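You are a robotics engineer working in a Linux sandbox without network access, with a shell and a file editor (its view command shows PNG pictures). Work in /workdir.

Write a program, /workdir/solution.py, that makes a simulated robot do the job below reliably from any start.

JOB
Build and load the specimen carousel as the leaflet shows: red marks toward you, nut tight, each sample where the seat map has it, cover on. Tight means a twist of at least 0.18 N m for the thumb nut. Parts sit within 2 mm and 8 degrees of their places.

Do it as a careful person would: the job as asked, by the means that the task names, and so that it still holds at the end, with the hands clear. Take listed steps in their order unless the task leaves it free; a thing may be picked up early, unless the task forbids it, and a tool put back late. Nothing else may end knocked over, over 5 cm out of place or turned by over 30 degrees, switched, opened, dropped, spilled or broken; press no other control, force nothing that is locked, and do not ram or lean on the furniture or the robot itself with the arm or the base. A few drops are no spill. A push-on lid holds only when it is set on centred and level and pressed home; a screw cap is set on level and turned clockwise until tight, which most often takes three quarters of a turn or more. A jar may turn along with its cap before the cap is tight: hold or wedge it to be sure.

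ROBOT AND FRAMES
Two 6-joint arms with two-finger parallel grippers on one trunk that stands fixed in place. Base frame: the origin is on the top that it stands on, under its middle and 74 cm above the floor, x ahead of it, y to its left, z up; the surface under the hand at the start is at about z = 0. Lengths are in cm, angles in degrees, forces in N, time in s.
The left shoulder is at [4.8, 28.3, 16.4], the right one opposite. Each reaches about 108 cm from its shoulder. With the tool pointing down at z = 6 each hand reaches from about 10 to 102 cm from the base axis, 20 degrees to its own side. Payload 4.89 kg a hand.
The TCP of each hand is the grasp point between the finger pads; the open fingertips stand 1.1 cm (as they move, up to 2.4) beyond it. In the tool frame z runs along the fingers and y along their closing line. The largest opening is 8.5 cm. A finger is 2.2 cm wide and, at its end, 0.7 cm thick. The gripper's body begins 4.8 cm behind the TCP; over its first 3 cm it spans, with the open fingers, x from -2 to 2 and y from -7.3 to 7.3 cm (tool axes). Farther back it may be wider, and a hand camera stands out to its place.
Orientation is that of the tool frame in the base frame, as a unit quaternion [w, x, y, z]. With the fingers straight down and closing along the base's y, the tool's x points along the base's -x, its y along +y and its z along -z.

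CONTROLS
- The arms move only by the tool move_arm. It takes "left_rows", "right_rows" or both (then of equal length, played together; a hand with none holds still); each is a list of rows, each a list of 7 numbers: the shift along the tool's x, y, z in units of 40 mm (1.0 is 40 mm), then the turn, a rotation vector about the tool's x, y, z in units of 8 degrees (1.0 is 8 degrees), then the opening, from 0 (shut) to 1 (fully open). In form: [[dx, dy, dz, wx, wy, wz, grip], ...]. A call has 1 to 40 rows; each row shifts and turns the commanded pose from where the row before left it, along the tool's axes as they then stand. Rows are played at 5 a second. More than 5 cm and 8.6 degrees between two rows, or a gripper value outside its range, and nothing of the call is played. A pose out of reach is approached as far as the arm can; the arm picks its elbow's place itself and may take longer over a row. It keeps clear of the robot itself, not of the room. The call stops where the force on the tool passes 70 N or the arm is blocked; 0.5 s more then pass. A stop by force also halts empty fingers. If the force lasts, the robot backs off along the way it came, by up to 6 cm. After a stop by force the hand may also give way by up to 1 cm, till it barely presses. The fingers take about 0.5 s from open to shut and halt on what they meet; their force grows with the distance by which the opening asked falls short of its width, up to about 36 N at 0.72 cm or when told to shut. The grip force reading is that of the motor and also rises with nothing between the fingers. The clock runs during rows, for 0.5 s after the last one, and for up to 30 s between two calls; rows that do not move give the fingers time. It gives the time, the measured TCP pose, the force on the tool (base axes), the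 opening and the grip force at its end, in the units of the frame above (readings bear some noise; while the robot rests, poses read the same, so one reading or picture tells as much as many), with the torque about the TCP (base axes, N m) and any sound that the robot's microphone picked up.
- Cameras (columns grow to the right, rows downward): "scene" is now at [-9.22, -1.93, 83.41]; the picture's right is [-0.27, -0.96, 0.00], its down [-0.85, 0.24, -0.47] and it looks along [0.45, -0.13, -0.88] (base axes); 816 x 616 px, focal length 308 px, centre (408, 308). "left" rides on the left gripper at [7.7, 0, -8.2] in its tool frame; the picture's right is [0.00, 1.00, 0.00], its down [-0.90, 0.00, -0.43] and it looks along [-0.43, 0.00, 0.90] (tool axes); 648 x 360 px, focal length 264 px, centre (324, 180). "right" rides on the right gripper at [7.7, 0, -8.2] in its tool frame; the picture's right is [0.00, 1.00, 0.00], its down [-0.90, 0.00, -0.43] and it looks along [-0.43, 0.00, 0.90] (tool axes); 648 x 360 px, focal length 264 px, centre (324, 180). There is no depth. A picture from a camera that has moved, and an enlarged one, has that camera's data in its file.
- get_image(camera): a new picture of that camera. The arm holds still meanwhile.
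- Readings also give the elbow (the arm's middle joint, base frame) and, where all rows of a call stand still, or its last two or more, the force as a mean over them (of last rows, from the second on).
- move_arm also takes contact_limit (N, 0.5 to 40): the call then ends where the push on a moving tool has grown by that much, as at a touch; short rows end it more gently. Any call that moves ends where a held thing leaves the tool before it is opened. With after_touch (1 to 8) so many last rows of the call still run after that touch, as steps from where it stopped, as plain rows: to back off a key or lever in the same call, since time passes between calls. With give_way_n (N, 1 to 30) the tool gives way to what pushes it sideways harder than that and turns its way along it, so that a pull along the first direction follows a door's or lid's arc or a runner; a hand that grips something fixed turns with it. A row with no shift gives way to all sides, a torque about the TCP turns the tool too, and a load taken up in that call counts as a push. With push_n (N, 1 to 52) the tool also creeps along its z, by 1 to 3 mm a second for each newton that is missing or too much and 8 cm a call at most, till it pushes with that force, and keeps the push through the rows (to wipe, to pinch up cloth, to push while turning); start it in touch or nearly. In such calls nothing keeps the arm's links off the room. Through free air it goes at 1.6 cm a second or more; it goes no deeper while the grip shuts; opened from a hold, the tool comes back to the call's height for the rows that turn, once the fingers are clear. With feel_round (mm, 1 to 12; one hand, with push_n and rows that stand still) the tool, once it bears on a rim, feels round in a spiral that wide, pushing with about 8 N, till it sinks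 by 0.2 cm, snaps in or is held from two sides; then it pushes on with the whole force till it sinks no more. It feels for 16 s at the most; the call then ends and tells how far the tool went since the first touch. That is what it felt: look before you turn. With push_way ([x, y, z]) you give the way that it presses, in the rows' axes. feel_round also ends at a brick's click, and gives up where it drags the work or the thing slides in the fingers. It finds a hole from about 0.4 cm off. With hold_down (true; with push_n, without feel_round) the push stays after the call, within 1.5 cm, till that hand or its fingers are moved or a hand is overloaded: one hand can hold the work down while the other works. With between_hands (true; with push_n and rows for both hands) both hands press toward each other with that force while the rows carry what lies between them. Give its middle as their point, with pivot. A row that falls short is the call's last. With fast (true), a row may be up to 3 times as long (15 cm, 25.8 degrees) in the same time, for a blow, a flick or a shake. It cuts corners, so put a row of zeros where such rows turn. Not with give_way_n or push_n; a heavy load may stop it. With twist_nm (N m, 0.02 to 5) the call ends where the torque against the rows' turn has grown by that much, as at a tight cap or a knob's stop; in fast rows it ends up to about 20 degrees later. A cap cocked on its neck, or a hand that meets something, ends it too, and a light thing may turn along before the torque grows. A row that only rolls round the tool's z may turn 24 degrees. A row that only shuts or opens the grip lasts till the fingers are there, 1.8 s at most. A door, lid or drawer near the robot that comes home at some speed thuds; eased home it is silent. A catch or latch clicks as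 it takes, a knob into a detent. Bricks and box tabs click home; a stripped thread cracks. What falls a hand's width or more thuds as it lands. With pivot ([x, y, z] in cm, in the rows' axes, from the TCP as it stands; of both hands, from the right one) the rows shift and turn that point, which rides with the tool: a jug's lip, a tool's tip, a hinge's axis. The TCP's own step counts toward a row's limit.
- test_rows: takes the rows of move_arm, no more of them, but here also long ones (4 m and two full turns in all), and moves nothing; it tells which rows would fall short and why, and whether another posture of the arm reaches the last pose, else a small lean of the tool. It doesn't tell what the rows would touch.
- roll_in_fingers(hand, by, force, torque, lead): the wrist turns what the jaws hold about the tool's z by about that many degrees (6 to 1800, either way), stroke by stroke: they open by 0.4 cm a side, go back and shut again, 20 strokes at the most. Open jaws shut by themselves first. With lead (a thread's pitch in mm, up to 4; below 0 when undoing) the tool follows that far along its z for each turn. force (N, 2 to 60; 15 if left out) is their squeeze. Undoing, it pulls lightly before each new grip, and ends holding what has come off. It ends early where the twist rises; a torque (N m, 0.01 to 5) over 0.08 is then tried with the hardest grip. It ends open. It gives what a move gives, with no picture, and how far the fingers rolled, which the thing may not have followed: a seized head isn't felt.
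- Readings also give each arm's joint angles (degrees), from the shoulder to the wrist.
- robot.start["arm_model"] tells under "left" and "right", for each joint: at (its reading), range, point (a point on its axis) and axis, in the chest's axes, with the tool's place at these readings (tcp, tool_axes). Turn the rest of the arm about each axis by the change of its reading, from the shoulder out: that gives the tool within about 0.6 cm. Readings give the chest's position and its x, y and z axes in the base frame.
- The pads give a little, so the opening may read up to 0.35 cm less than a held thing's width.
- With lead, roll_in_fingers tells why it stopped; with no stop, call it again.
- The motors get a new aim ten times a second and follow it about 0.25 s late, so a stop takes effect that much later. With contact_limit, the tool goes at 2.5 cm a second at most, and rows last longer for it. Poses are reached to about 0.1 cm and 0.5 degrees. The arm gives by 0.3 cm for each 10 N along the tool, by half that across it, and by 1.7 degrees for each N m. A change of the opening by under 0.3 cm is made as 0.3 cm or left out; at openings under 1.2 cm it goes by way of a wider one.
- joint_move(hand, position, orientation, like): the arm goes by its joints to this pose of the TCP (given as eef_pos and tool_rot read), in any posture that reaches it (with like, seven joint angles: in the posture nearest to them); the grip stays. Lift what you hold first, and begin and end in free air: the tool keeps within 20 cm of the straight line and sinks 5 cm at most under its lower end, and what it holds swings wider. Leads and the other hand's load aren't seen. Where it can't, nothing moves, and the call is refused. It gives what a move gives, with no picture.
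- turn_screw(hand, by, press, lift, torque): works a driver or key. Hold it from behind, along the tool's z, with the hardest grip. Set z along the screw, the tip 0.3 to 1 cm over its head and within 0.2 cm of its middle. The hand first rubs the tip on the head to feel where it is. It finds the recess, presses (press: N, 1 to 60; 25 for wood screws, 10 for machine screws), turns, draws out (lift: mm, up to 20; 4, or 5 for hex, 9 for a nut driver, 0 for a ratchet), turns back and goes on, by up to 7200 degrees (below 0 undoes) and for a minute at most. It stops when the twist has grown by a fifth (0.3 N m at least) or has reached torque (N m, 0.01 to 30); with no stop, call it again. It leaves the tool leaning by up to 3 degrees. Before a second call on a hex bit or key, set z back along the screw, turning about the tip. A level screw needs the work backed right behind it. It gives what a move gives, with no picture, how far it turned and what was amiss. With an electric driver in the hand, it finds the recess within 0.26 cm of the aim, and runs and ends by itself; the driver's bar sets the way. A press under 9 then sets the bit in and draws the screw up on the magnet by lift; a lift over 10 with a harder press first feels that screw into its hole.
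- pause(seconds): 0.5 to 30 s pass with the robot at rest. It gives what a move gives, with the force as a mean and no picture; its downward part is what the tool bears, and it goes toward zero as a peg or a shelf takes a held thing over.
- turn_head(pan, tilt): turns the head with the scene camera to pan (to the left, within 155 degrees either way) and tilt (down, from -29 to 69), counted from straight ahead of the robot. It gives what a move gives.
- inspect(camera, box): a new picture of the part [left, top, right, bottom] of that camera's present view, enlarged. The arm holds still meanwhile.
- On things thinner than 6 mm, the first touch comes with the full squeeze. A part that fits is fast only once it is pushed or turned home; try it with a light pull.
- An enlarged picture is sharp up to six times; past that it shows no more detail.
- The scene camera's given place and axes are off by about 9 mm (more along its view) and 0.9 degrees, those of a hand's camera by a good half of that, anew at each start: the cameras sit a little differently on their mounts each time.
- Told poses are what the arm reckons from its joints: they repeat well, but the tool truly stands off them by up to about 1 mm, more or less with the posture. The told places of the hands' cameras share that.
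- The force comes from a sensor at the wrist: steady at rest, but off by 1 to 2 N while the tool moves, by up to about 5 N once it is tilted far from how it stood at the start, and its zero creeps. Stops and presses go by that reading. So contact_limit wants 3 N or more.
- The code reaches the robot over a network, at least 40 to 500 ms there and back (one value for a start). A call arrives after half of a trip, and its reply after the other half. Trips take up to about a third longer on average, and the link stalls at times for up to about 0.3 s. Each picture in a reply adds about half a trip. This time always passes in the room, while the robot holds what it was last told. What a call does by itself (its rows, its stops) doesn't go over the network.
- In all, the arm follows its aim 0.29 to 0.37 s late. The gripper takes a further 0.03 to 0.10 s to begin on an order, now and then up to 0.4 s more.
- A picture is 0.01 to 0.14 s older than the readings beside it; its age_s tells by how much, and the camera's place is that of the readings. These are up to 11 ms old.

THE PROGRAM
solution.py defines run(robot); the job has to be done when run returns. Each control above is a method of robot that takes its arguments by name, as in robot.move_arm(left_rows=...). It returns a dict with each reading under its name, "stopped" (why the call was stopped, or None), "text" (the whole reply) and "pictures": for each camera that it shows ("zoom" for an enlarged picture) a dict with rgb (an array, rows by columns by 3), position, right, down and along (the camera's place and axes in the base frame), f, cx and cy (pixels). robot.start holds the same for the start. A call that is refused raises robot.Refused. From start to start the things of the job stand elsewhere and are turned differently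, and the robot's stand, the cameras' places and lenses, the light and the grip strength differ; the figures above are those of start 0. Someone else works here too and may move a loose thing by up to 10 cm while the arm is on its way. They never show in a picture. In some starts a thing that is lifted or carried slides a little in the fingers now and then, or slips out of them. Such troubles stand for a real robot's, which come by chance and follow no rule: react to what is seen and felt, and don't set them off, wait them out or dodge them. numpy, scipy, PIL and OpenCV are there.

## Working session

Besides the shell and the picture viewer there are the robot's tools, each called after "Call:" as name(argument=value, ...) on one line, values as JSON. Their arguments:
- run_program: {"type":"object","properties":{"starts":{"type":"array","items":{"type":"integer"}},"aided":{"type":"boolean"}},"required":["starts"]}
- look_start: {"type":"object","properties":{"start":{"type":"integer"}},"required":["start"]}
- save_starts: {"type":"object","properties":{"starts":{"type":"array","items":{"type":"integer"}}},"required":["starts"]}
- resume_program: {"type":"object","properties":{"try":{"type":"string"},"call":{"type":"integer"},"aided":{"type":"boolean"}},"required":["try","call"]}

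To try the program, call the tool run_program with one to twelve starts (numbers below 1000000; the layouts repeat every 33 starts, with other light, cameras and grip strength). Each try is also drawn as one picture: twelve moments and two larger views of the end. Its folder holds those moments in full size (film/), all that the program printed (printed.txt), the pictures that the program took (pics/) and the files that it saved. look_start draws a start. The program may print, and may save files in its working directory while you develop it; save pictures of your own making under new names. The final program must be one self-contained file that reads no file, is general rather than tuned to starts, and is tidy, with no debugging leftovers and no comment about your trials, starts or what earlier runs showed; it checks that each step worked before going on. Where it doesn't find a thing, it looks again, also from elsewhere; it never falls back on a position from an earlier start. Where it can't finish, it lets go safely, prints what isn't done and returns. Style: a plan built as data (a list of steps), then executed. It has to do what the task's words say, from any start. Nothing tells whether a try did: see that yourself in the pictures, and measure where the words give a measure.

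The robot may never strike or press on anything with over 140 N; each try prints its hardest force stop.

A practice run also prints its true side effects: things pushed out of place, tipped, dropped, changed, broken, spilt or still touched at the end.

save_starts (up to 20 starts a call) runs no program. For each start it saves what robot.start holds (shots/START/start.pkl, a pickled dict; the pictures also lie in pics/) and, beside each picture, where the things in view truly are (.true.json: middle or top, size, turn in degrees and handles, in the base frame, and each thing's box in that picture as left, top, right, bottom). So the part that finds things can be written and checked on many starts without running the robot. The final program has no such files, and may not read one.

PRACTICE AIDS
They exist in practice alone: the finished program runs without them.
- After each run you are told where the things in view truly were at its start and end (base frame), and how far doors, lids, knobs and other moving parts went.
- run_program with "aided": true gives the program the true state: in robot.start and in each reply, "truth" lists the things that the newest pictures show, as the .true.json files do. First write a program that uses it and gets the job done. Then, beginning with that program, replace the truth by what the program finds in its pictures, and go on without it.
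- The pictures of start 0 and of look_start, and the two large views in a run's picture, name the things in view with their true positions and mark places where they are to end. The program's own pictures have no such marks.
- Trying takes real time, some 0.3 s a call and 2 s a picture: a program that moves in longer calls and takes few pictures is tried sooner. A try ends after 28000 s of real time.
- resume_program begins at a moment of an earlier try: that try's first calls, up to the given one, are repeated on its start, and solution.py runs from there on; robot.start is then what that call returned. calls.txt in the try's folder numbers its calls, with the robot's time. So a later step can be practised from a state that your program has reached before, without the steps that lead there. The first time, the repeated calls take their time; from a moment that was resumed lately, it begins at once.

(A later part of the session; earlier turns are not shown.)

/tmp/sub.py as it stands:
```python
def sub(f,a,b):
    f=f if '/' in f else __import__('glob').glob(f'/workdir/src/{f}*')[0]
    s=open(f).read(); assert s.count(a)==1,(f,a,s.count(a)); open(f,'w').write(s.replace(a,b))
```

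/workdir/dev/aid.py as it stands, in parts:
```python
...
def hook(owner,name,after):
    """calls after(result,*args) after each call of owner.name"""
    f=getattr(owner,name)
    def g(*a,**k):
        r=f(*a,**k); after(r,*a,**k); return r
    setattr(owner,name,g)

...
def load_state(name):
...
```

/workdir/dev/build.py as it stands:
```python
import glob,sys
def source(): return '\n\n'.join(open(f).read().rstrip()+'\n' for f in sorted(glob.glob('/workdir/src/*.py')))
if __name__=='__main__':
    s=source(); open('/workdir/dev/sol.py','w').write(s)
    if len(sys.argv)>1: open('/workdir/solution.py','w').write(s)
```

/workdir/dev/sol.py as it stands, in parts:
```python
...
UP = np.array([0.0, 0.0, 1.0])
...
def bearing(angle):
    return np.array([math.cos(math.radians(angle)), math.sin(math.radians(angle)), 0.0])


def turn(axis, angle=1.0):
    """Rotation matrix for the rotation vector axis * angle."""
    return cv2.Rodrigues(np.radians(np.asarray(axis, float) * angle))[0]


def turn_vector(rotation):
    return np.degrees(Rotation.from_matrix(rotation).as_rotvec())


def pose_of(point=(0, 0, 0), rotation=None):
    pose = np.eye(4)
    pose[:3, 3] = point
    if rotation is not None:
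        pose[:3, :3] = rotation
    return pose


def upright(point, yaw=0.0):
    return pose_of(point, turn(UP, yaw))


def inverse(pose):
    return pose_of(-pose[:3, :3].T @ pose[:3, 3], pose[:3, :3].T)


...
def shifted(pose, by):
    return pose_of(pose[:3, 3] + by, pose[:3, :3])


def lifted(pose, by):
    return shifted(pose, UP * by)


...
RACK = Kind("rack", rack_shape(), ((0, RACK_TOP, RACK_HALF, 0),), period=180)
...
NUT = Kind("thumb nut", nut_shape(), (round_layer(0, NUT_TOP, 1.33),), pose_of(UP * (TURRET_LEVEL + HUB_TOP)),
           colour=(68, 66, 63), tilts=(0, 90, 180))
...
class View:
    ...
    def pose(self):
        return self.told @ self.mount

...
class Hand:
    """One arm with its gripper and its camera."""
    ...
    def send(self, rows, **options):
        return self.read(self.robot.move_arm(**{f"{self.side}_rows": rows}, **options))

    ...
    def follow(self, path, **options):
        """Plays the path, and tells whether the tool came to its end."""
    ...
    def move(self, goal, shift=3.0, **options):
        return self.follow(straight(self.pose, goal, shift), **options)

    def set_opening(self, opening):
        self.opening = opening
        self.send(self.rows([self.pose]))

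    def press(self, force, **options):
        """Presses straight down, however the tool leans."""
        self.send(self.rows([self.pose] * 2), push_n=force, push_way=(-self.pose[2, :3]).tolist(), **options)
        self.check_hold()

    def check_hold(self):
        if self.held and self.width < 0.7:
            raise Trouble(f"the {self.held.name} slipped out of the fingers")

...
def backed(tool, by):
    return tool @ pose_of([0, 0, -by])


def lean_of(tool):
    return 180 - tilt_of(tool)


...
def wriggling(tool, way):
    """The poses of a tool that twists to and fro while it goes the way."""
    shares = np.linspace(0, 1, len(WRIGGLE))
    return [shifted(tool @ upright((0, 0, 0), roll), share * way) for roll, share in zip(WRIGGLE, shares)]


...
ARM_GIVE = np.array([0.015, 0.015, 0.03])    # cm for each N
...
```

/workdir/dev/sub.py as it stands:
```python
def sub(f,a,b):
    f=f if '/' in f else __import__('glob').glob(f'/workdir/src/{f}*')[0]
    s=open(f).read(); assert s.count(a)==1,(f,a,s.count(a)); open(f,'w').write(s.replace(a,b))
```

Call:
run_program(starts=[98,100,66,48,50,51])

```text
start 98: the program ran to its end; ended at 914 s after 459 calls; force stops 0; side effects: none; picture: runs/043_start98/film.png
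truly, at the start (base frame, cm): stage shuttle middle [35.9, -0.2, 2.8], turned -80.0 degrees; height sleeve middle [39.9, -15.7, 0.6], turned 106.0 degrees; stub turret middle [27.0, -33.1, 1.0], turned -154.0 degrees; beam current cup middle [44.5, -14.9, 1.0], turned -78.0 degrees; garnet sample middle [20.2, -14.2, 1.0], turned 97.0 degrees; alumina sample middle [28.4, 32.5, 1.0], turned 10.0 degrees; malachite sample middle [14.6, 22.7, 1.0], turned -13.0 degrees; sulphur sample middle [16.5, -3.0, 1.0], turned -58.0 degrees; graphite sample middle [43.3, -5.1, 1.0], turned -146.0 degrees; rhodonite sample middle [20.4, 10.0, 1.9], turned -25.0 degrees; azurite sample middle [9.8, -9.8, 1.0], turned -37.0 degrees; carnelian sample middle [8.7, 21.4, 1.0], turned 10.0 degrees; fluorite sample middle [10.4, 2.7, 1.0], turned 88.0 degrees; dust cover middle [38.8, 16.6, 2.7], turned -6.0 degrees; thumb nut middle [40.8, -20.8, 0.6], turned 153.0 degrees; leaflet middle [57.3, -15.7, 13.3], turned -89.0 degrees
truly, at the end (base frame, cm): stage shuttle middle [25.5, -4.5, 6.3], turned -90.0 degrees; height sleeve middle [25.5, -4.5, 5.5], turned 166.0 degrees; stub turret middle [25.5, -4.5, 7.1], turned -91.0 degrees; beam current cup middle [21.2, -4.4, 7.2], turned -65.0 degrees; garnet sample middle [22.0, -7.0, 7.2], turned 150.0 degrees; alumina sample middle [24.1, -8.5, 7.2], turned -20.0 degrees; malachite sample middle [26.7, -8.6, 7.2], turned -2.0 degrees; sulphur sample middle [28.9, -7.0, 7.2], turned -18.0 degrees; graphite sample middle [29.8, -4.5, 7.2], turned -102.0 degrees; rhodonite sample middle [29.0, -2.0, 7.2], turned 0.0 degrees; azurite sample middle [26.9, -0.4, 7.2], turned 126.0 degrees; carnelian sample middle [24.2, -0.4, 7.2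], turned -2.0 degrees; fluorite sample middle [22.0, -1.9, 7.2], turned 89.0 degrees; dust cover middle [25.5, -4.5, 9.0], turned -7.0 degrees; thumb nut middle [25.5, -4.5, 8.7], turned 151.0 degrees; stub storage block middle [24.1, 15.9, 0.8], turned -89.0 degrees
[312] the sleeve isn't where it was
[334] the sleeve slipped out of the fingers
END cpu 185 t 914

start 100: the program ran to its end; ended at 437 s after 185 calls; force stops 0; side effects: none; picture: runs/043_start100/film.png
truly, at the start (base frame, cm): stage shuttle middle [41.7, -10.7, 2.8], turned 6.0 degrees; height sleeve middle [29.0, -27.3, 0.6], turned -5.0 degrees; stub turret middle [25.5, -38.7, 1.0], turned 14.0 degrees; beam current cup middle [36.2, 19.5, 1.0], turned -102.0 degrees; garnet sample middle [25.5, -22.4, 1.0], turned -138.0 degrees; alumina sample middle [40.9, 20.8, 1.0], turned 106.0 degrees; malachite sample middle [35.6, 28.8, 1.0], turned -59.0 degrees; sulphur sample middle [26.5, 9.5, 1.9], turned 177.0 degrees; graphite sample middle [38.3, -2.2, 1.0], turned 163.0 degrees; carnelian sample middle [43.6, -2.3, 1.0], turned 43.0 degrees; fluorite sample middle [27.2, -0.4, 1.0], turned -109.0 degrees; dust cover middle [40.0, 7.5, 2.7], turned -90.0 degrees; thumb nut middle [34.8, -21.5, 0.6], turned 72.0 degrees; seat map middle [57.5, 17.8, 12.8], turned -90.0 degrees; leaflet middle [57.4, -19.5, 13.3], turned -90.0 degrees; leaflet middle [78.6, -9.5, 13.3], turned 90.0 degrees
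truly, at the end (base frame, cm): stage shuttle middle [41.7, -10.7, 2.8], turned 6.0 degrees; height sleeve middle [29.0, -27.3, 0.6], turned -5.0 degrees; stub turret middle [25.5, -38.7, 1.0], turned 14.0 degrees; beam current cup middle [36.2, 19.5, 1.0], turned -102.0 degrees; garnet sample middle [25.5, -22.4, 1.0], turned -138.0 degrees; alumina sample middle [40.9, 20.8, 1.0], turned 106.0 degrees; malachite sample middle [35.6, 28.8, 1.0], turned -59.0 degrees; sulphur sample middle [29.9, 8.8, 1.9], turned -176.0 degrees; graphite sample middle [38.3, -2.2, 1.0], turned 163.0 degrees; rhodonite sample middle [17.0, -7.5, 1.0], turned -75.0 degrees; azurite sample middle [13.4, -12.9, 1.0], turned 82.0 degrees; carnelian sample middle [43.6, -2.3, 1.0], turned 43.0 degrees; fluorite sample middle [28.9, -1.8, 1.0], turned -150.0 degrees; dust cover middle [40.0, 7.5, 2.7], turned -90.0 degrees; thumb nut middle [34.8, -21.5, 0.6], turned 72.0 degrees; stub storage block middle [28.4, 11.6, 0.8], turned -77.0 degrees
[375] no way to grip the sulphur
[381] no way to grip the sulphur
[386] no way to grip the sulphur
[392] no way to grip the sulphur
[397] no way to grip the sulphur
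[402] no way to grip the sulphur
[407] no way to grip the sulphur
[412] no way to grip the sulphur
[417] no way to grip the sulphur
[422] no way to grip the sulphur
[427] no way to grip the sulphur
[432] no way to grip the sulphur
[437] Not done: loosen jammed samples; clear the stand; put the shuttle on the dowels; put the s
END cpu 126 t 437

start 66: the program ran to its end; ended at 1178 s after 539 calls; force stops 0; side effects: none; picture: runs/043_start66/film.png
truly, at the start (base frame, cm): stage shuttle middle [30.9, -24.0, 2.8], turned 84.0 degrees; height sleeve middle [23.5, -14.8, 0.6], turned -154.0 degrees; stub turret middle [27.2, -39.8, 1.0], turned -11.0 degrees; beam current cup middle [18.6, 30.8, 1.0], turned 172.0 degrees; garnet sample middle [9.1, 8.6, 1.0], turned 59.0 degrees; alumina sample middle [16.6, -4.1, 1.0], turned 29.0 degrees; malachite sample middle [9.1, 24.8, 1.0], turned 47.0 degrees; sulphur sample middle [15.6, 18.6, 1.0], turned 151.0 degrees; graphite sample middle [44.1, -13.4, 1.0], turned -17.0 degrees; rhodonite sample middle [42.5, -8.8, 1.0], turned -91.0 degrees; azurite sample middle [33.9, -5.8, 1.0], turned -110.0 degrees; carnelian sample middle [37.0, 29.2, 1.0], turned -49.0 degrees; fluorite sample middle [40.9, 0.0, 1.0], turned 97.0 degrees; dust cover middle [39.6, 15.2, 2.7], turned -87.0 degrees; thumb nut middle [41.1, -18.0, 0.6], turned 47.0 degrees; leaflet middle [57.4, -14.5, 13.3], turned -90.0 degrees
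truly, at the end (base frame, cm): stage shuttle middle [25.5, -4.5, 6.3], turned -90.0 degrees; stub turret middle [25.5, -4.4, 7.1], turned -91.0 degrees; beam current cup middle [21.2, -4.4, 7.2], turned 110.0 degrees; garnet sample middle [22.0, -6.9, 7.2], turned 29.0 degrees; alumina sample middle [24.0, -8.5, 7.2], turned 88.0 degrees; malachite sample middle [26.7, -8.6, 7.2], turned 87.0 degrees; sulphur sample middle [28.9, -7.1, 7.2], turned -19.0 degrees; graphite sample middle [29.8, -4.5, 7.2], turned 56.0 degrees; rhodonite sample middle [29.0, -2.0, 7.2], turned -91.0 degrees; azurite sample middle [26.9, -0.4, 7.2], turned 126.0 degrees; carnelian sample middle [24.3, -0.3, 7.2], turned -90.0 degrees; fluorite sample middle [22.1, -1.8, 7.2], turned 149.0 degrees; dust cover middle [25.4, -4.4, 9.0], turned -86.0 degrees; thumb nut middle [25.5, -4.5, 8.7], turned 37.0 degrees; stub storage block middle [26.6, 16.9, 0.8], turned -90.0 degrees; leaflet middle [57.4, -14.5, 13.3], turned -90.0 degrees
[212] the azurite doesn't go in
[266] the shuttle doesn't show in the fingers
[278] the shuttle isn't where it was
[363] the fingers shut to 0.0 cm on the turret
[376] the turret isn't where it was
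[925] the carnelian sits badly in the fingers
[960] the carnelian isn't where it was
[1020] no camera can be brought to look there
[1141] the cover slipped out of the fingers
END cpu 343 t 1178

start 48: the program ran to its end; ended at 771 s after 360 calls; force stops 0; side effects: none; picture: runs/043_start48/film.png
truly, at the start (base frame, cm): stage shuttle middle [32.1, -8.3, 2.8], turned 40.0 degrees; height sleeve middle [21.1, -10.3, 0.6], turned -105.0 degrees; stub turret middle [16.8, -24.5, 1.0], turned -95.0 degrees; beam current cup middle [44.1, 9.9, 1.0], turned 134.0 degrees; garnet sample middle [37.2, 37.4, 1.0], turned -118.0 degrees; alumina sample middle [14.3, 3.1, 1.0], turned -23.0 degrees; malachite sample middle [13.7, 7.3, 1.0], turned -107.0 degrees; sulphur sample middle [38.3, 32.4, 1.0], turned -22.0 degrees; graphite sample middle [17.5, -14.9, 1.0], turned -19.0 degrees; rhodonite sample middle [16.7, 18.1, 1.0], turned 35.0 degrees; azurite sample middle [34.6, 2.0, 1.0], turned -32.0 degrees; carnelian sample middle [35.1, 9.5, 1.0], turned -132.0 degrees; fluorite sample middle [23.4, -4.8, 1.0], turned -111.0 degrees; dust cover middle [40.0, 22.5, 2.7], turned -90.0 degrees; thumb nut middle [30.4, -15.2, 0.6], turned 29.0 degrees; seat map middle [57.7, 34.5, 12.8], turned -90.0 degrees
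truly, at the end (base frame, cm): stub turret middle [25.5, 5.5, 7.1], turned -90.0 degrees; beam current cup middle [21.2, 5.5, 7.2], turned 103.0 degrees; garnet sample middle [22.0, 3.0, 7.2], turned -90.0 degrees; alumina sample middle [24.1, 1.4, 7.2], turned 51.0 degrees; malachite sample middle [26.8, 1.4, 7.2], turned -85.0 degrees; sulphur sample middle [29.0, 3.0, 7.2], turned -89.0 degrees; graphite sample middle [29.8, 5.5, 7.2], turned 72.0 degrees; rhodonite sample middle [29.0, 8.0, 7.2], turned 1.0 degrees; azurite sample middle [26.8, 9.6, 7.2], turned 123.0 degrees; carnelian sample middle [24.2, 9.6, 7.2], turned -180.0 degrees; fluorite sample middle [22.0, 8.1, 7.2], turned -151.0 degrees; dust cover middle [25.5, 5.5, 9.0], turned -90.0 degrees; thumb nut middle [25.5, 5.5, 8.7], turned 37.0 degrees; stub storage block middle [26.5, 27.0, 0.8], turned -90.0 degrees; leaflet middle [57.7, -3.2, 13.3], turned -90.0 degrees
[205] the right arm was stopped on its way
END cpu 174 t 771

start 50: the program ran to its end; ended at 866 s after 440 calls; force stops 0; side effects: none; picture: runs/043_start50/film.png
truly, at the start (base frame, cm): stage shuttle middle [38.4, -21.9, 2.8], turned -57.0 degrees; height sleeve middle [41.3, -11.6, 0.6], turned -99.0 degrees; stub turret middle [15.6, -23.2, 1.0], turned -12.0 degrees; beam current cup middle [26.1, 4.6, 2.0], turned 71.0 degrees; garnet sample middle [10.5, 16.3, 1.0], turned 87.0 degrees; alumina sample middle [36.1, 5.3, 1.0], turned 175.0 degrees; malachite sample middle [13.6, 9.0, 1.0], turned -121.0 degrees; sulphur sample middle [33.8, 35.8, 1.0], turned 63.0 degrees; graphite sample middle [28.7, -21.9, 1.0], turned 104.0 degrees; rhodonite sample middle [19.1, 0.0, 1.0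], turned 99.0 degrees; azurite sample middle [27.4, -8.9, 1.0], turned -176.0 degrees; carnelian sample middle [33.3, 0.0, 1.0], turned 123.0 degrees; fluorite sample middle [40.5, 8.0, 1.0], turned -130.0 degrees; dust cover middle [39.5, 21.2, 2.7], turned -173.0 degrees; thumb nut middle [27.5, -15.2, 0.6], turned -177.0 degrees; leaflet middle [57.5, -9.3, 13.3], turned -91.0 degrees
truly, at the end (base frame, cm): stage shuttle middle [25.5, 0.5, 6.3], turned -90.0 degrees; height sleeve middle [25.5, 0.5, 5.5], turned -69.0 degrees; stub turret middle [25.5, 0.5, 7.1], turned -91.0 degrees; beam current cup middle [21.2, 0.6, 7.2], turned 55.0 degrees; garnet sample middle [22.0, -1.9, 7.2], turned 89.0 degrees; alumina sample middle [24.1, -3.5, 7.2], turned -111.0 degrees; malachite sample middle [26.7, -3.6, 7.2], turned 180.0 degrees; sulphur sample middle [28.9, -2.1, 7.2], turned 52.0 degrees; graphite sample middle [29.8, 0.4, 7.2], turned 87.0 degrees; rhodonite sample middle [29.0, 3.0, 7.2], turned 88.0 degrees; azurite sample middle [26.9, 4.6, 7.2], turned -91.0 degrees; carnelian sample middle [24.3, 4.7, 7.2], turned 179.0 degrees; fluorite sample middle [22.1, 3.1, 7.2], turned -91.0 degrees; dust cover middle [25.6, 0.5, 9.0], turned 156.0 degrees; thumb nut middle [25.5, 0.5, 8.7], turned -156.0 degrees; stub storage block middle [26.5, 22.0, 0.8], turned -90.0 degrees
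END cpu 187 t 866

start 51: the program ran to its end; ended at 849 s after 413 calls; force stops 0; side effects: none; picture: runs/043_start51/film.png
truly, at the start (base frame, cm): stage shuttle middle [39.5, 5.8, 2.8], turned -105.0 degrees; height sleeve middle [15.6, -22.6, 0.6], turned 122.0 degrees; stub turret middle [31.0, -26.2, 1.0], turned -72.0 degrees; beam current cup middle [39.9, -2.1, 1.0], turned -121.0 degrees; garnet sample middle [34.8, -1.1, 1.0], turned 146.0 degrees; alumina sample middle [9.7, 8.2, 1.0], turned -20.0 degrees; malachite sample middle [52.8, 2.8, 1.0], turned 172.0 degrees; sulphur sample middle [10.8, 20.9, 1.0], turned 29.0 degrees; graphite sample middle [15.2, 6.7, 1.0], turned 132.0 degrees; rhodonite sample middle [15.1, -7.5, 1.0], turned -24.0 degrees; azurite sample middle [13.0, -15.1, 1.0], turned -102.0 degrees; carnelian sample middle [19.6, 16.2, 0.9], turned -70.0 degrees; fluorite sample middle [15.3, 16.0, 1.0], turned 153.0 degrees; dust cover middle [39.4, 24.3, 2.7], turned 179.0 degrees; thumb nut middle [35.1, -12.0, 0.6], turned -106.0 degrees; seat map middle [58.1, 20.1, 12.8], turned -87.0 degrees
truly, at the end (base frame, cm): stub turret middle [25.5, -9.5, 7.1], turned -89.0 degrees; beam current cup middle [21.2, -9.6, 7.2], turned -129.0 degrees; garnet sample middle [22.0, -12.1, 7.2], turned -148.0 degrees; alumina sample middle [24.3, -13.6, 7.2], turned 87.0 degrees; malachite sample middle [26.9, -13.6, 7.2], turned 94.0 degrees; sulphur sample middle [29.0, -12.0, 7.2], turned -17.0 degrees; graphite sample middle [29.8, -9.4, 7.2], turned 147.0 degrees; rhodonite sample middle [28.9, -6.9, 7.2], turned -88.0 degrees; azurite sample middle [26.7, -5.4, 7.2], turned -15.0 degrees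; carnelian sample middle [24.1, -5.5, 7.2], turned 91.0 degrees; fluorite sample middle [21.9, -7.1, 7.2], turned 152.0 degrees; dust cover middle [25.5, -9.5, 9.0], turned 165.0 degrees; thumb nut middle [25.5, -9.5, 8.7], turned -126.0 degrees; stub storage block middle [26.5, 12.0, 0.8], turned -90.0 degrees; leaflet middle [56.3, -25.5, 13.3], turned -88.0 degrees
[698] the carnelian slipped out of the fingers
END cpu 202 t 849
```

```bash
cd /workdir; sed -n '/loosen\|MOVE rhod/,/Done: loosen/p' runs/043_start98/log.txt | cut -c1-220 | head -20; echo; grep -v "^\[[0-9]*\] explore" runs/043_start100/log.txt | cut -c1-200 | head -40; ls runs/043_start100 | grep st_
```

```text
[107] MOVE rhodonite right [20.3  9.9  1.9] tilt 0 pitch 0 cost 0.0 -> rack
[126] examine v024_erhodonite d [ 0.11  0.04 -0.  ] r [-0.  -0.   0.8] ag 0.89 tilt 0 rhod:0.3 carn:3.3
[130] measure v025_mrack d [ 0.14  0.07 -0.05] r [-0.   0.   0.1] ag 0.86
[140] PRESS 35 {'hold_down': True} [ 0.08 -0.01 -0.47] [-3.4  0.8 27. ]
[147] STOP right stopped in row 2 (left hand): the held thing left the tool; the commanded pose is now the measured one w 1.54
[148] STOP right stopped in row 2 (left hand): the held thing left the tool; the commanded pose is now the measured one w 1.47
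[224] STOP left stopped in row 4 (left hand): the held thing left the tool; the commanded pose is now the measured one w 1.95
[224] explore ['rack', 'rhodonite'] [23.9 15.2  0.9]
[232] found [('rack', [24.0, 15.8, 0.9], 0), ('rhodonite', [21.7, 11.3, 1.9], 0)]
[232] ## Done: loosen jammed samples
[770] MOVE rhodonite right [21.7 11.3  1.9] tilt 0 pitch 0 cost 0.5 -> turret
[774] examine v086_erhodonite d [ 0.11  0.03 -0.  ] r [-0.  -0.  -0.5] ag 0.83 tilt 0 rhod:0.4 carn:3.3
[786] hold v087_hrhodonite tool-frame d [-0.06  0.04  0.05] r [ 0.1  0.1 -0.4] ag 0.92 w 1.89
[786] measure v088_mturret d [ 0.04 -0.    0.03] r [ 0.   0.  -0.3] ag 0.77
[792] lower -0.03 xy [-0.   -0.01] F [-1.  -1.7  9. ]
[795] measure v089_mrhodonite d [-0.01 -0.01  0.01] r [-0.2  0.2  0.4] ag 0.87
[795] ## Done: put the rhodonite in seat 7
[795] MOVE azurite right [ 9.7 -9.9  1. ] tilt 0 pitch 0 cost 0.0 -> turret
[801] examine v090_eazurite d [ 0.17  0.09 -0.  ] r [-0.  -0.  -0.2] ag 0.88 tilt 0 azur:0.8 fluo:6.0
[818] hold v091_hazurite tool-frame d [ 0.06 -0.02  0.05] r [-2.2 -1.5  0. ] ag 0.91 w 1.89

[59] ## Done: find the stand
[225] found []
[225] ## Done: find the parts
[225] MOVE sulphur right [26.5  9.5  1.9] tilt 0 pitch 0 cost 0.0 -> rack
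[238] examine v034_esulphur d [-0.05 -0.01 -0.  ] r [ 0.  -0.  -0.7] ag 0.90 tilt 0 sulp:0.1 alum:5.7
[242] measure v035_mrack d [-0.05  0.02 -0.06] r [ 0.  -0.   0.1] ag 0.92
[260] PRESS 35 {'hold_down': True} [ 0.02  0.02 -0.43] [-4.  -0.9 21.4]
[340] STOP right stopped in row 7 (right hand): the held thing left the tool; the commanded pose is now the measured one w 0.0
[346] STOP left stopped in row 3 (left hand): the held thing left the tool; the commanded pose is now the measured one w 2.0
[356] found [('rack', [28.3, 11.6, 0.9], 0), ('sulphur', [29.9, 8.8, 1.9], 0)]
[375] examine v042_esulphur d [-0.01  0.05 -0.  ] r [-0.  -0.   0.3] ag 0.87 tilt 0 sulp:0.1 alum:5.5
[375] ## Setback: no way to grip the sulphur
[381] examine v043_esulphur d [-0.02 -0.03  0.  ] r [0.  0.  0.4] ag 0.88 tilt 0 sulp:0.2 alum:5.1
[381] ## Setback: no way to grip the sulphur
[386] examine v044_esulphur d [-0.03  0.02 -0.  ] r [-0.   0.  -0.2] ag 0.88 tilt 0 sulp:0.2 alum:5.2
[386] ## Setback: no way to grip the sulphur
[392] examine v045_esulphur d [ 0.07 -0.02  0.  ] r [ 0.  -0.  -0.1] ag 0.88 tilt 0 sulp:0.1 alum:5.2
[392] ## Setback: no way to grip the sulphur
[397] examine v046_esulphur d [-0.    0.03 -0.  ] r [-0.   0.  -0.3] ag 0.87 tilt 0 sulp:0.2 slee:5.7
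[397] ## Setback: no way to grip the sulphur
[402] examine v047_esulphur d [ 0.01 -0.05  0.  ] r [ 0.  -0.   0.3] ag 0.87 tilt 0 sulp:0.2 alum:5.6
[402] ## Setback: no way to grip the sulphur
[407] examine v048_esulphur d [-0.    0.04  0.  ] r [ 0.   0.  -0.3] ag 0.89 tilt 0 sulp:0.2 alum:5.2
[407] ## Setback: no way to grip the sulphur
[412] examine v049_esulphur d [ 0.01  0.02 -0.  ] r [ 0.   0.  -0.1] ag 0.89 tilt 0 sulp:0.2 slee:5.9
[412] ## Setback: no way to grip the sulphur
[417] examine v050_esulphur d [-0.03 -0.06  0.  ] r [-0.  -0.   0.5] ag 0.88 tilt 0 sulp:0.1 alum:5.2
[417] ## Setback: no way to grip the sulphur
[422] examine v051_esulphur d [-0.02  0.02  0.  ] r [-0. -0.  0.] ag 0.87 tilt 0 sulp:0.2 alum:5.4
[422] ## Setback: no way to grip the sulphur
[427] examine v052_esulphur d [ 0.05  0.   -0.  ] r [-0.   0.  -0.2] ag 0.87 tilt 0 sulp:0.2 slee:5.8
[427] ## Setback: no way to grip the sulphur
[432] examine v053_esulphur d [-0.    0.01  0.  ] r [ 0.  -0.   0.1] ag 0.89 tilt 0 sulp:0.2 alum:5.2
[432] ## Setback: no way to grip the sulphur
[437] ## Not done: loosen jammed samples; clear the stand; put the shuttle on the dowels; put the sleeve on the post; put the turret on the post; screw the thumb nut tight; put the beam current cup in
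st_375.pkl
st_381.pkl
st_386.pkl
st_392.pkl
st_397.pkl
st_402.pkl
st_407.pkl
st_412.pkl
st_417.pkl
st_422.pkl
st_427.pkl
st_432.pkl
```

```bash
cd /workdir && grep -B7 -A3 "## Setback" runs/043_start66/log.txt | cut -c1-190 | head -120; grep -B4 -A3 "## Setback" runs/043_start48/log.txt | cut -c1-250
```

```text
[191] lower 0.41 xy [ 0.02 -0.01] F [-0.5 -0.8 -0.2]
[194] hold v029_hazurite tool-frame d [ 0.03 -0.01 -0.01] r [ 0.7  0.  -0.2] ag 0.89 w 1.88
[194] measure v030_mrack d [ 0.17  0.1  -0.06] r [ 0.   0.  -0.1] ag 0.88
[200] lower 0.34 xy [0.03 0.  ] F [-0.8 -1.3 -0.9]
[203] hold v031_hazurite tool-frame d [-0.  0. -0.] r [-0.  -0.   0.1] ag 0.89 w 1.88
[203] measure v032_mrack d [ 0.2   0.07 -0.05] r [ 0.  0. -0.] ag 0.87
[209] lower 0.38 xy [ 0.01 -0.  ] F [-1.7 -0.3 -0.1]
[212] ## Setback: the azurite doesn't go in
[215] hold v033_hazurite tool-frame d [-0.  0.  0.] r [-0.1  0.  -0. ] ag 0.90 w 1.88
[215] measure v034_mrack d [ 0.2   0.06 -0.07] r [0.  0.  0.1] ag 0.88
[221] lower 0.36 xy [-0.01  0.  ] F [-0.6 -0.7 -0.2]
--
[224] measure v036_mrack d [ 0.23  0.06 -0.06] r [0.  0.  0.1] ag 0.88
[231] lower -0.06 xy [ 0.01 -0.01] F [-2.1  1.1  8.3]
[235] measure v037_mazurite d [ 0.04 -0.04  0.04] r [ 0.2 -0.   0.5] ag 0.89
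[235] ## Done: clear the stand
[235] MOVE shuttle left [ 31.1 -24.    2.8] tilt 0 pitch 0 cost 0.0 -> stand
[249] examine v038_eshuttle d [-0.11  0.05 -0.  ] r [-0.  -0.  -0.1] ag 0.91 tilt 0 
[266] hold v039_hshuttle tool-frame d [0. 0. 0.] r [0. 0. 0.] ag 0.14 w 2.41
[266] ## Setback: the shuttle doesn't show in the fingers
[272] lower 1.80 xy [ 0.12 -0.  ] F [-0.7 -0.8 -1.4]
[275] MOVE shuttle left [ 30.6 -24.    4.5] tilt 0 pitch 0 cost 0.0 -> stand
[278] examine v040_eshuttle GONE 
[278] ## Setback: the shuttle isn't where it was
[278] explore ['shuttle'] [ 30.6 -24.    4.5]
[285] found [('shuttle', [29.7, -24.0, 2.8], 0)]
[285] MOVE shuttle left [ 29.7 -24.    2.8] tilt 0 pitch 0 cost 0.0 -> stand
--
[339] hold v047_hsleeve tool-frame d [-0.03 -0.01  0.03] r [ 0.3 -0.3 -0. ] ag 0.89 w 2.21
[339] measure v048_mshuttle d [-0.04  0.01  0.05] r [-0.  -0.   0.1] ag 0.92
[348] lower -0.08 xy [0.03 0.02] F [-1.3 -0.4  0.2]
[351] measure v049_msleeve d [-0.01  0.02 -0.05] r [ 0.2 -0.1 -0. ] ag 0.89
[351] ## Done: put the sleeve on the post
[351] MOVE turret left [ 27.5 -39.9   1.1] tilt 0 pitch 0 cost 0.0 -> shuttle
[357] examine v050_eturret d [-0.21  0.12 -0.  ] r [0.  0.  0.1] ag 0.58 tilt 0 
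[363] ## Setback: the fingers shut to 0.0 cm on the turret
[367] MOVE turret left [ 27.2 -39.8   1.1] tilt 0 pitch 0 cost 0.0 -> shuttle
[376] examine v051_eturret GONE 
[376] ## Setback: the turret isn't where it was
[376] explore ['turret'] [ 27.2 -39.8   1.1]
[380] found [('turret', [21.4, -33.5, 1.1], 0)]
[380] MOVE turret left [ 21.4 -33.5   1.1] tilt 0 pitch 0 cost 0.0 -> shuttle
--
[901] lower -0.08 xy [ 0.03 -0.04] F [-0.2 -0.3  5.5]
[905] measure v092_mazurite d [-0.01 -0.03 -0.02] r [-0.   0.7  0.4] ag 0.83
[905] ## Done: put the azurite in seat 8
[905] MOVE carnelian right [36.7 29.   1. ] tilt 0 pitch 0 cost 0.0 -> turret
[910] examine v093_ecarnelian d [ 0.24  0.14 -0.  ] r [ 0.  -0.   2.1] ag 0.92 tilt 0 carn:0.4 rhod:3.0
[925] hold v094_hcarnelian tool-frame d [ 0.36  0.05 -0.07] r [-24.4  12.3  32.8] ag 0.67 w 1.2
[925] measure v095_mturret d [-0.07 -0.03  0.07] r [-0.  0. -2.] ag 0.75
[925] ## Setback: the carnelian sits badly in the fingers
[932] lower 0.68 xy [0.02 0.02] F [0.6 0.  0.8]
[935] MOVE carnelian left [12.5  8.   1.7] tilt 27 pitch 0 cost 0.8 -> turret
[960] examine v096_ecarnelian GONE sulp:3.6 azur:3.6
[960] ## Setback: the carnelian isn't where it was
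[966] explore ['carnelian'] [12.5  8.   1.7]
[968] found [('carnelian', [12.0, 10.1, 1.1], 112)]
[968] MOVE carnelian right [12.  10.1  1.1] tilt 112 pitch 79 cost 0.0 -> [12. 11.  0.]
[983] examine v099_ecarnelian d [-0.15  0.03 -0.17] r [ 3.6  4.6 -2.5] ag 0.68 tilt 107 carn:0.7 garn:2.4
[1017] lower 0.14 xy [ 0.05 -0.03] F [ 1.4 -0.7  1.7]
[1020] MOVE carnelian left [12.6 10.   1. ] tilt 43 pitch 12 cost 1.4 -> turret
[1020] ## Setback: no camera can be brought to look there
[1020] MOVE carnelian right [12.6 10.   1. ] tilt 43 pitch 12 cost 1.4 -> turret
[1058] examine v100_ecarnelian d [-0.05  0.05 -0.14] r [ 5.6 -1.9 -3.9] ag 0.89 tilt 41 carn:0.7 rhod:3.2
[1073] hold v101_hcarnelian tool-frame d [-0.01 -0.01  0.02] r [-0.  -1.2 -0.8] ag 0.90 w 1.88
--
[1120] measure v116_mazurite d [ 0.17 -0.07  0.01] r [-0.2 -1.1 -2.4] ag 0.78
[1120] measure v117_mcarnelian d [ 0.19  0.06 -0.04] r [ 0.8 -0.2 -2.2] ag 0.78
[1120] measure v118_mfluorite d [0.12 0.1  0.12] r [-0.7  1.1 -2.2] ag 0.78
[1120] ## Done: check the seats
[1120] MOVE cover right [39.4 15.1  2.7] tilt 0 pitch 0 cost 0.0 -> turret
[1130] examine v119_ecover d [ 0.09  0.04 -0.  ] r [-0.  0.  0.] ag 0.61 tilt 0 
[1141] STOP right stopped in row 4 (right hand): the held thing left the tool; the commanded pose is now the measured one w 0.0
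[1141] ## Setback: the cover slipped out of the fingers
[1142] explore ['cover'] [38.6 14.  13.1]
[1145] found [('cover', [40.0, 15.2, 2.7], 0)]
[1145] MOVE cover right [40.  15.2  2.7] tilt 0 pitch 0 cost 0.0 -> turret
[186] lower -0.10 xy [-0.02 -0.01] F [-0.5 -1.5  9.5]
[190] measure v034_msleeve d [-0.03 -0.01 -0.04] r [-0.2  0.2  0. ] ag 0.88
[190] ## Done: put the sleeve on the post
[190] MOVE turret left [ 16.9 -24.5   1. ] tilt 0 pitch 0 cost 0.0 -> shuttle
[205] ## Setback: the right arm was stopped on its way
[205] MOVE turret left [ 16.9 -24.5   1. ] tilt 0 pitch 0 cost 0.0 -> shuttle
[227] examine v035_eturret d [-0.02 -0.02  0.  ] r [-0.  -0.   0.4] ag 0.79 tilt 0 
[238] hold v036_hturret tool-frame d [0.01 0.01 0.01] r [ 0.1 -0.1 -0.1] ag 0.74 w 2.49
```

```bash
cd /workdir && awk '$2>255 && $2<270' runs/043_start100/calls.txt | head -20; grep -B12 "doesn't go in" runs/043_start66/log.txt | head -7 | cut -c1-170; cat dev/vs.py | head -30; awk '$2>188 && $2<208' runs/043_start48/calls.txt
```

```text
101 255.1 s move_arm
102 256.6 s move_arm
103 258.2 s move_arm
104 259.7 s move_arm
105 262.8 s move_arm
106 264.4 s move_arm
107 266.0 s move_arm
108 267.6 s move_arm
[158] measure v025_malumina d [ 0.01 -0.01  0.06] r [0.1 0.1 0. ] ag 0.74
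[158] MOVE azurite left [33.9 -5.8  1. ] tilt 0 pitch 0 cost 0.0 -> rack
[170] examine v026_eazurite d [ 0.    0.03 -0.  ] r [ 0.  -0.  -0.8] ag 0.92 tilt 0 azur:0.3 fluo:6.2
[184] hold v027_hazurite tool-frame d [0.03 0.01 0.03] r [ 1.3 -0.9 -0.1] ag 0.90 w 1.88
[184] measure v028_mrack d [ 0.14  0.12 -0.07] r [ 0.   0.  -0.2] ag 0.90
[191] lower 0.41 xy [ 0.02 -0.01] F [-0.5 -0.8 -0.2]
[194] hold v029_hazurite tool-frame d [ 0.03 -0.01 -0.01] r [ 0.7  0.  -0.2] ag 0.89 w 1.88
"""vs.py RUN size zoom cols [-n] prefixes...: crops round the thing, with overlay unless -n"""
from dbg import *
K={k.name:k for k in [STAND,RACK,*PARTS]}
run,size,zoom,cols=sys.argv[1],int(sys.argv[2]),float(sys.argv[3]),int(sys.argv[4]); A=sys.argv[5:]; plain='-n' in A; ims=[]
for a in A:
    if a[0]=='-': continue
    for f in sorted(glob.glob(f'/workdir/runs/{run}/v{int(a):03d}_*.pkl' if a.isdigit() else f'/workdir/runs/{run}/v*_{a}*.pkl')):
        v=loadv(f); e=v.extra; k=K[e['kind']]; p=e['guess'] if e['pose'] is None or gap(e['pose'][:3,3],e['guess'][:3,3])>3 else e['pose']
        ims.append(label(overlay(v,[] if plain else [(k.shape,p)],(k.middle(p),size,size),zoom),os.path.basename(f)[:-4]))
mont(ims,cols)
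100 188.3 s move_arm
101 189.8 s move_arm
102 189.9 s inspect
103 200.2 s test_rows
104 201.9 s move_arm
105 205.1 s move_arm
```

```bash
cd /workdir/dev && export OMP_NUM_THREADS=1 OPENBLAS_NUM_THREADS=1 && sed -n '/def dump_state/,/^def [a-km-z]/p' aid.py | head -30; sed -n 1,60p ../src/40_arm.py; python3 - <<'E'
from aid import *
C=load_state('/workdir/runs/043_start48/st_205.pkl')
for h in C.hands: print(h.side,h.pose[:3,3].round(1),h.joints,round(lean_of(h.pose)))
E
```

```text
def dump_state(c,name):
    hands=[{k:(KNAME.get(v) if k=='held' else {**v,'rgb':v['rgb']*0} if k=='lens' else v) for k,v in vars(h).items() if k!='robot'} for h in c.hands]
    import gzip
    pickle.dump(dict(hands=hands,where={KNAME[k]:p for k,p in c.where.items()},mounted=[KNAME[k] for k in c.mounted],last_seen={KNAME[k]:p for k,p in c.last_seen.items()},
        misfits={KNAME[k]:{KNAME[a]:b for a,b in m.items()} for k,m in c.misfits.items()},setbacks=c.setbacks,unknown=[(u.pose,u.half,u.radius) for u in c.unknown]),gzip.open(name,'wb'))
def load_state(name):
    import gzip
    from fake import Fake
    d=pickle.load(gzip.open(name,'rb')); R=Fake(0); Fake.get_image=lambda s,camera:{'pictures':{camera:next(v for k,v in s.start['pictures'].items() if k!='scene')}}
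    c=Cell(R)
    for h,v in zip(c.hands,d['hands']): vars(h).update(v); h.held=ALLK.get(h.held); R.st.update({h.side+'_eef_pos':h.pose[:3,3],h.side+'_tool_rot':np.roll(Rotation.from_matrix(h.pose[:3,:3]).as_quat(),1),h.side+'_width':h.width,h.side+'_joint angles':np.insert(h.joints,2,0)})
    c.where={ALLK[k]:p for k,p in d['where'].items()}; c.mounted=[ALLK[k] for k in d['mounted']]; c.last_seen={ALLK[k]:p for k,p in d['last_seen'].items()}
    c.misfits={ALLK[k]:{ALLK[a]:b for a,b in m.items()} for k,m in d['misfits'].items()}; c.setbacks=d['setbacks']; c.unknown=[Solid(*u) for u in d['unknown']]
    return c
# ---------------------------------------------------------------- the arms and the room round them
# The left arm is the mirror image of the right one. Joints: pan, lift, elbow and three of the wrist.

SHOULDER = np.array([6.0, -42.0, 16.4])
UPPER_ARM, FOREARM, WRIST_OFFSET, WRIST_LINK, HAND_LENGTH = 42.5, 39.2, 13.4, 10.0, 24.2
JOINT_LOW = np.array([-166, -90, 10, -60, 25, -170])
JOINT_HIGH = np.array([166, 105, 157.5, 265, 155, 170])
JOINT_RESERVE = 6    # no move is planned beyond those angles, but the joints themselves go farther
MIRROR = {"right": np.eye(4), "left": np.diag([1.0, -1.0, 1.0, 1.0])}
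FULL_OPENING = 8.5
GRIPPER_BODY = np.array([[0, 0, -10, 4.1], [0, 0, -14, 4.3], [8, 0, -9.6, 2.4], [5, 0, -11.5, 2.3], [-4.3, 0, -10, 2.6],
                         *([0, y, -7, 2.2] for y in (-5.1, -2, 2, 5.1))])


def tool_down(yaw, pitch=0.0):
    """Fingers down, the camera on the side opposite yaw; pitch swings the fingers toward yaw."""
    return turn(UP, yaw) @ turn([0, 1, 0], 180 - pitch)


def finger_length(opening):
    """How far the fingertips stand beyond the TCP."""
    return float(np.interp(opening, [1.3, 2.1, 3.0, 4.2, 6.0, 8.5], [2.45, 2.43, 2.36, 2.24, 1.88, 1.12]))


def joints_for(side, pose):
    """The joint angles that bring the tool to the pose, or None."""
    pose = MIRROR[side] @ pose @ MIRROR[side]
    along = pose[:3, 2]
    wrist = pose[:3, 3] - HAND_LENGTH * along - SHOULDER
    radius = math.hypot(*wrist[:2])
    if radius < WRIST_OFFSET + 1:
        return None
    pan = wrap(heading(wrist) - math.degrees(math.asin(WRIST_OFFSET / radius)))
    out, across = bearing(pan), bearing(pan + 90)
    link = unit(np.cross(along, across))
    far, high = (wrist - WRIST_LINK * link) @ out, (wrist - WRIST_LINK * link)[2]
    bend = (far ** 2 + high ** 2 - UPPER_ARM ** 2 - FOREARM ** 2) / (2 * UPPER_ARM * FOREARM)
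    if abs(bend) > 1:
        return None
    elbow = math.acos(bend)
    lift = math.atan2(far, high) - math.atan2(FOREARM * math.sin(elbow), UPPER_ARM + FOREARM * bend)
    nod = wrap(math.degrees(lift + elbow - math.atan2(link @ out, link[2]))) + 90
    swivel = math.acos(np.clip(along @ across, -1, 1))
    roll = math.atan2(-pose[:3, 0] @ np.cross(along, link), -pose[:3, 0] @ link)
    joints = np.array([pan, math.degrees(lift), math.degrees(elbow), nod, math.degrees(swivel), math.degrees(roll)])
    return joints if slack_of(joints).min() > -JOINT_RESERVE else None


def slack_of(joints):
    return np.minimum(joints - JOINT_LOW, JOINT_HIGH - joints)


def balls(start, end, radius, count):
    return np.c_[np.linspace(start, end, count), np.full(count, radius)]


def arm_at(side, joints):
    """The tool's pose, and balls (x, y, z, radius) that fill the upper arm, the forearm and the wrist."""
    out, across = bearing(joints[0]), bearing(joints[0] + 90)
    lift, bend, nod, swivel, roll = np.radians(joints[1:])
right [48.1  5.7 20.5] [ 36.3  20.5  86.6 106.7  89.7  95.9] 1
left [18.8 49.4 22.9] [-67.  -47.2 132.6  71.4 100.8 144.5] 18
```

```bash
cd /workdir/dev && python3 - <<'E'
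from sub import sub
sub('50','''        if not path:
            return True
        rows = self.rows(path)
        for first in range(0, len(rows), 40):
            self.send(rows[first:first + 40], **options)
            self.check_hold()
            if self.stopped:
                return False
        miss = inverse(self.pose) @ path[-1]
        return np.linalg.norm(miss[:3, 3]) < 1.2 and np.linalg.norm(turn_vector(miss[:3, :3])) < 4
''','''        rows = self.rows(path)
        for first in range(0, len(rows), 40):
            self.send(rows[first:first + 40], **options)
            self.check_hold()
            miss = inverse(self.pose) @ path[:first + 40][-1]
            if self.stopped or np.linalg.norm(miss[:3, 3]) > 1.2 or np.linalg.norm(turn_vector(miss[:3, :3])) > 4:
                return False
        return True
''')
sub('85',' if kind is not NUT and spot.onto is not RACK else ():',' if kind is not NUT else ():')
E
python3 build.py; cd ..; cat > solution.py <<'E'
import sys; sys.path.insert(0,'/workdir/dev')
from aid import *
def T(r):
    t=r.get('truth'); t=t.get('things') if isinstance(t,dict) else t
    return [(x['centre'][:2],x['yaw']) for x in t or () if x['name'].startswith(('sulph','stub stor'))]
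def run(robot):
    L=Hand(robot,'left'); R=Hand(robot,'right'); L.opening=2; R.opening=2.8
    def P(s,pic=False):
        print(s,R.pose[:3,3].round(2),R.force-u0,R.torque[2],R.width,L.pose[:3,3].round(1),np.array(Lf[0]),(R.stopped or '')[17:40],T(robot.get_image(camera='right')) if pic else '')
    Lf=[0]; hook(Hand,'read',lambda r,h,reply: Lf.__setitem__(0,reply['left_wrist_force']))
    u0=R.force; R.move(backed(R.pose,-4.05),.5); R.set_opening(0); P('shut',1)
    way=bearing(-43.3); centred=R.pose[:3,:3]
    for k in range(7):
        R.move(lifted(R.pose,.6),.3,contact_limit=8); P('pull')
        excess=R.force-u0+8*way-2*UP
        R.move(pose_of(R.pose[:3,3]+ARM_GIVE*excess,centred)); P('set ')
        R.follow(wriggling(R.pose,.12*way)); P('twis',1)
E
```

```text
(no output)
```

Call:
resume_program(try="043_start100", call=104, aided=true)

```text
start 100: the program ran to its end; ended at 331 s after 33 calls; force stops 0; side effects: sc store is still touched; sc sulphur is still touched; picture: runs/044_start100/film.png
truly, at the start (base frame, cm): stage shuttle middle [41.7, -10.7, 2.8], turned 6.0 degrees; height sleeve middle [29.0, -27.3, 0.6], turned -5.0 degrees; stub turret middle [25.5, -38.7, 1.0], turned 14.0 degrees; beam current cup middle [36.2, 19.5, 1.0], turned -102.0 degrees; garnet sample middle [25.5, -22.4, 1.0], turned -138.0 degrees; alumina sample middle [40.9, 20.8, 1.0], turned 106.0 degrees; malachite sample middle [35.6, 28.8, 1.0], turned -59.0 degrees; sulphur sample middle [26.5, 9.5, 1.9], turned 177.0 degrees; graphite sample middle [38.3, -2.2, 1.0], turned 163.0 degrees; carnelian sample middle [43.6, -2.3, 1.0], turned 43.0 degrees; fluorite sample middle [27.2, -0.4, 1.0], turned -109.0 degrees; dust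 cover middle [40.0, 7.5, 2.7], turned -90.0 degrees; thumb nut middle [34.8, -21.5, 0.6], turned 72.0 degrees; seat map middle [57.5, 17.8, 12.8], turned -90.0 degrees; leaflet middle [57.4, -19.5, 13.3], turned -90.0 degrees; leaflet middle [78.6, -9.5, 13.3], turned 90.0 degrees
truly, at the end (base frame, cm): stage shuttle middle [41.7, -10.7, 2.8], turned 6.0 degrees; height sleeve middle [29.0, -27.3, 0.6], turned -5.0 degrees; stub turret middle [25.5, -38.7, 1.0], turned 14.0 degrees; beam current cup middle [36.2, 19.5, 1.0], turned -102.0 degrees; garnet sample middle [25.5, -22.4, 1.0], turned -138.0 degrees; alumina sample middle [40.9, 20.8, 1.0], turned 106.0 degrees; sulphur sample middle [28.0, 8.6, 1.9], turned 175.0 degrees; graphite sample middle [38.3, -2.2, 1.0], turned 163.0 degrees; rhodonite sample middle [17.0, -7.5, 1.0], turned -75.0 degrees; azurite sample middle [13.4, -12.9, 1.0], turned 82.0 degrees; carnelian sample middle [43.6, -2.3, 1.0], turned 43.0 degrees; fluorite sample middle [28.1, -2.1, 0.9], turned 94.0 degrees; dust cover middle [40.0, 7.5, 2.7], turned -90.0 degrees; thumb nut middle [34.8, -21.5, 0.6], turned 72.0 degrees; stub storage block middle [27.0, 11.5, 0.8], turned -84.0 degrees; seat map middle [57.5, 17.8, 12.8], turned -90.0 degrees
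hut [26.49  9.52  4.59] [ 1.6 -0.6  0.1] 0.2 1.51 [28.7 19.3  4.2] [-0.9 -0.4 32.7]  [([26.5, 9.6], 177.0), ([26.1, 12.2], -89.0)]
pull [26.46  9.5   4.61] [-0.2 -0.3  0.1] 0.23 1.51 [28.7 19.3  4.2] [-1.1 -0.6 33.3] (right hand): the force 
set  [26.47  9.52  4.61] [-2.4  3.2  1.8] 0.24 1.51 [28.7 19.3  4.2] [-1.5  1.9 36.4]  
twis [26.59  9.4   4.56] [-2.6  1.4  0.2] -0.22 1.51 [28.7 19.3  4.2] [-0.5  0.2 36.5]  [([26.7, 9.5], 167.0), ([26.2, 12.1], -89.0)]
pull [26.61  9.39  4.56] [-0.1 -0.2 -0.2] -0.21 1.51 [28.7 19.3  4.2] [-0.5  0.  36.5] (right hand): the force 
set  [26.63  9.39  4.56] [-2.1  3.4  1.3] -0.18 1.51 [28.7 19.3  4.2] [-0.4 -0.1 36.2]  
twis [26.83  9.22  4.55] [-3.7  2.1 -0.1] -0.22 1.51 [28.7 19.3  4.2] [ 0.7 -5.2 33.8]  [([26.9, 9.3], 168.0), ([26.4, 11.9], -88.0)]
pull [26.83  9.21  4.55] [-0.7  0.9 -0.2] -0.19 1.51 [28.7 19.3  4.2] [ 0.7 -5.6 33.9] (right hand): the force 
set  [26.83  9.17  4.55] [-2.7  3.   1.4] -0.19 1.51 [28.7 19.3  4.2] [ 0.6 -5.7 33.8]  
twis [26.98  9.03  4.48] [-3.2  2.  -0.6] -0.22 1.51 [28.7 19.3  4.2] [ 0.9 -7.5 34.1]  [([27.1, 9.2], 168.0), ([26.5, 11.8], -88.0)]
pull [27.01  9.04  4.5 ] [-0.3  1.1 -0.4] -0.23 1.51 [28.7 19.3  4.2] [ 1.1 -7.8 33.7] (right hand): the force 
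set  [27.01  9.04  4.5 ] [-2.5  4.1  1.3] -0.23 1.51 [28.7 19.3  4.2] [ 0.7 -7.8 34. ]  
twis [27.17  8.85  4.45] [-2.8  4.1  0.1] -0.21 1.51 [28.7 19.3  4.2] [ 1.7 -8.4 33.7]  [([27.3, 9.0], 169.0), ([26.6, 11.8], -87.0)]
pull [27.22  8.89  4.49] [ 0.6  2.2 -0.2] -0.21 1.51 [28.7 19.3  4.2] [ 1.8 -9.7 32.8] (right hand): the force 
set  [27.29  8.88  4.45] [-1.1  3.8  1.5] -0.23 1.51 [28.7 19.3  4.2] [ 1.5 -8.5 33.9]  
twis [27.37  8.67  4.41] [-4.   1.6  0.4] 0.02 1.51 [28.7 19.3  4.2] [ 1.7 -8.4 33.8]  [([27.6, 8.9], 174.0), ([26.7, 11.7], -86.0)]
pull [27.38  8.66  4.42] [-0.5  0.3  0.3] 0.01 1.51 [28.7 19.3  4.2] [ 1.9 -8.8 33.6] (right hand): the force 
set  [27.44  8.7   4.41] [-4.4  4.5  2. ] -0.05 1.51 [28.7 19.3  4.2] [ 2.3 -9.7 32.5]  
twis [27.54  8.55  4.44] [-4.9  1.8  3.4] 0.02 1.49 [28.7 19.3  4.2] [  2.  -10.   33.5]  [([27.7, 8.8], 170.0), ([26.9, 11.6], -86.0)]
pull [27.56  8.54  4.43] [-3.3  1.2  0.1] -0.09 1.49 [28.7 19.3  4.2] [  1.5 -10.   33.7] (right hand): the force 
set  [27.58  8.54  4.44] [-4.   6.5  0. ] -0.17 1.51 [28.7 19.3  4.2] [ 1.7 -9.7 34. ]  
twis [27.66  8.55  4.42] [-0.1 -0.2 -0.3] -0.09 1.57 [28.7 19.3  4.2] [ 1.7 -9.8 34.1] (left hand): the held t [([28.0, 8.6], 175.0), ([27.0, 11.5], -84.0)]
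```

```bash
cd /workdir; cat > solution.py <<'E'
import sys; sys.path.insert(0,'/workdir/dev')
from aid import *
def T(r):
    t=r.get('truth'); t=t.get('things') if isinstance(t,dict) else t
    d={x['name'][:4]:x for x in t or () if x['name'].startswith(('sulph','stub stor'))}
    s,k=d['sulp'],d['stub']; rel=turn(UP,-k['yaw']-90)@np.subtract(s['centre'],k['centre'])
    return rel[:2].round(2),k['centre'][:2],k['yaw']
def run(robot):
    L=Hand(robot,'left'); R=Hand(robot,'right'); L.opening=2; R.opening=2.8
    def P(s,pic=False):
        print(s,R.pose[:3,3].round(2),R.force-u0,R.torque[2],R.width,np.array(Lf[0]),(R.stopped or '')[17:40],*(T(robot.get_image(camera='right')) if pic else ''))
    Lf=[0]; hook(Hand,'read',lambda r,h,reply: Lf.__setitem__(0,reply['left_wrist_force']))
    L.press(50,hold_down=True)
    u0=R.force; R.move(backed(R.pose,-4.05),.5); R.set_opening(0); P('shut',1)
    way=bearing(-43.3); centred=R.pose[:3,:3]
    for k in range(14):
        excess=R.force-u0+6*way-1*UP
        R.move(pose_of(R.pose[:3,3]+ARM_GIVE*excess,centred))
        p=R.pose; path=[]
        for s in (1,-1,1,-1):
            for a in (23.5,47,23.5,0): path.append(p@upright((0,0,0),s*a))
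            p=shifted(p,.05*way); path.append(p)
        R.send(R.rows(path[:-1])); P('twis',1)
        if R.width<.7: break
E
```

```text
(no output)
```

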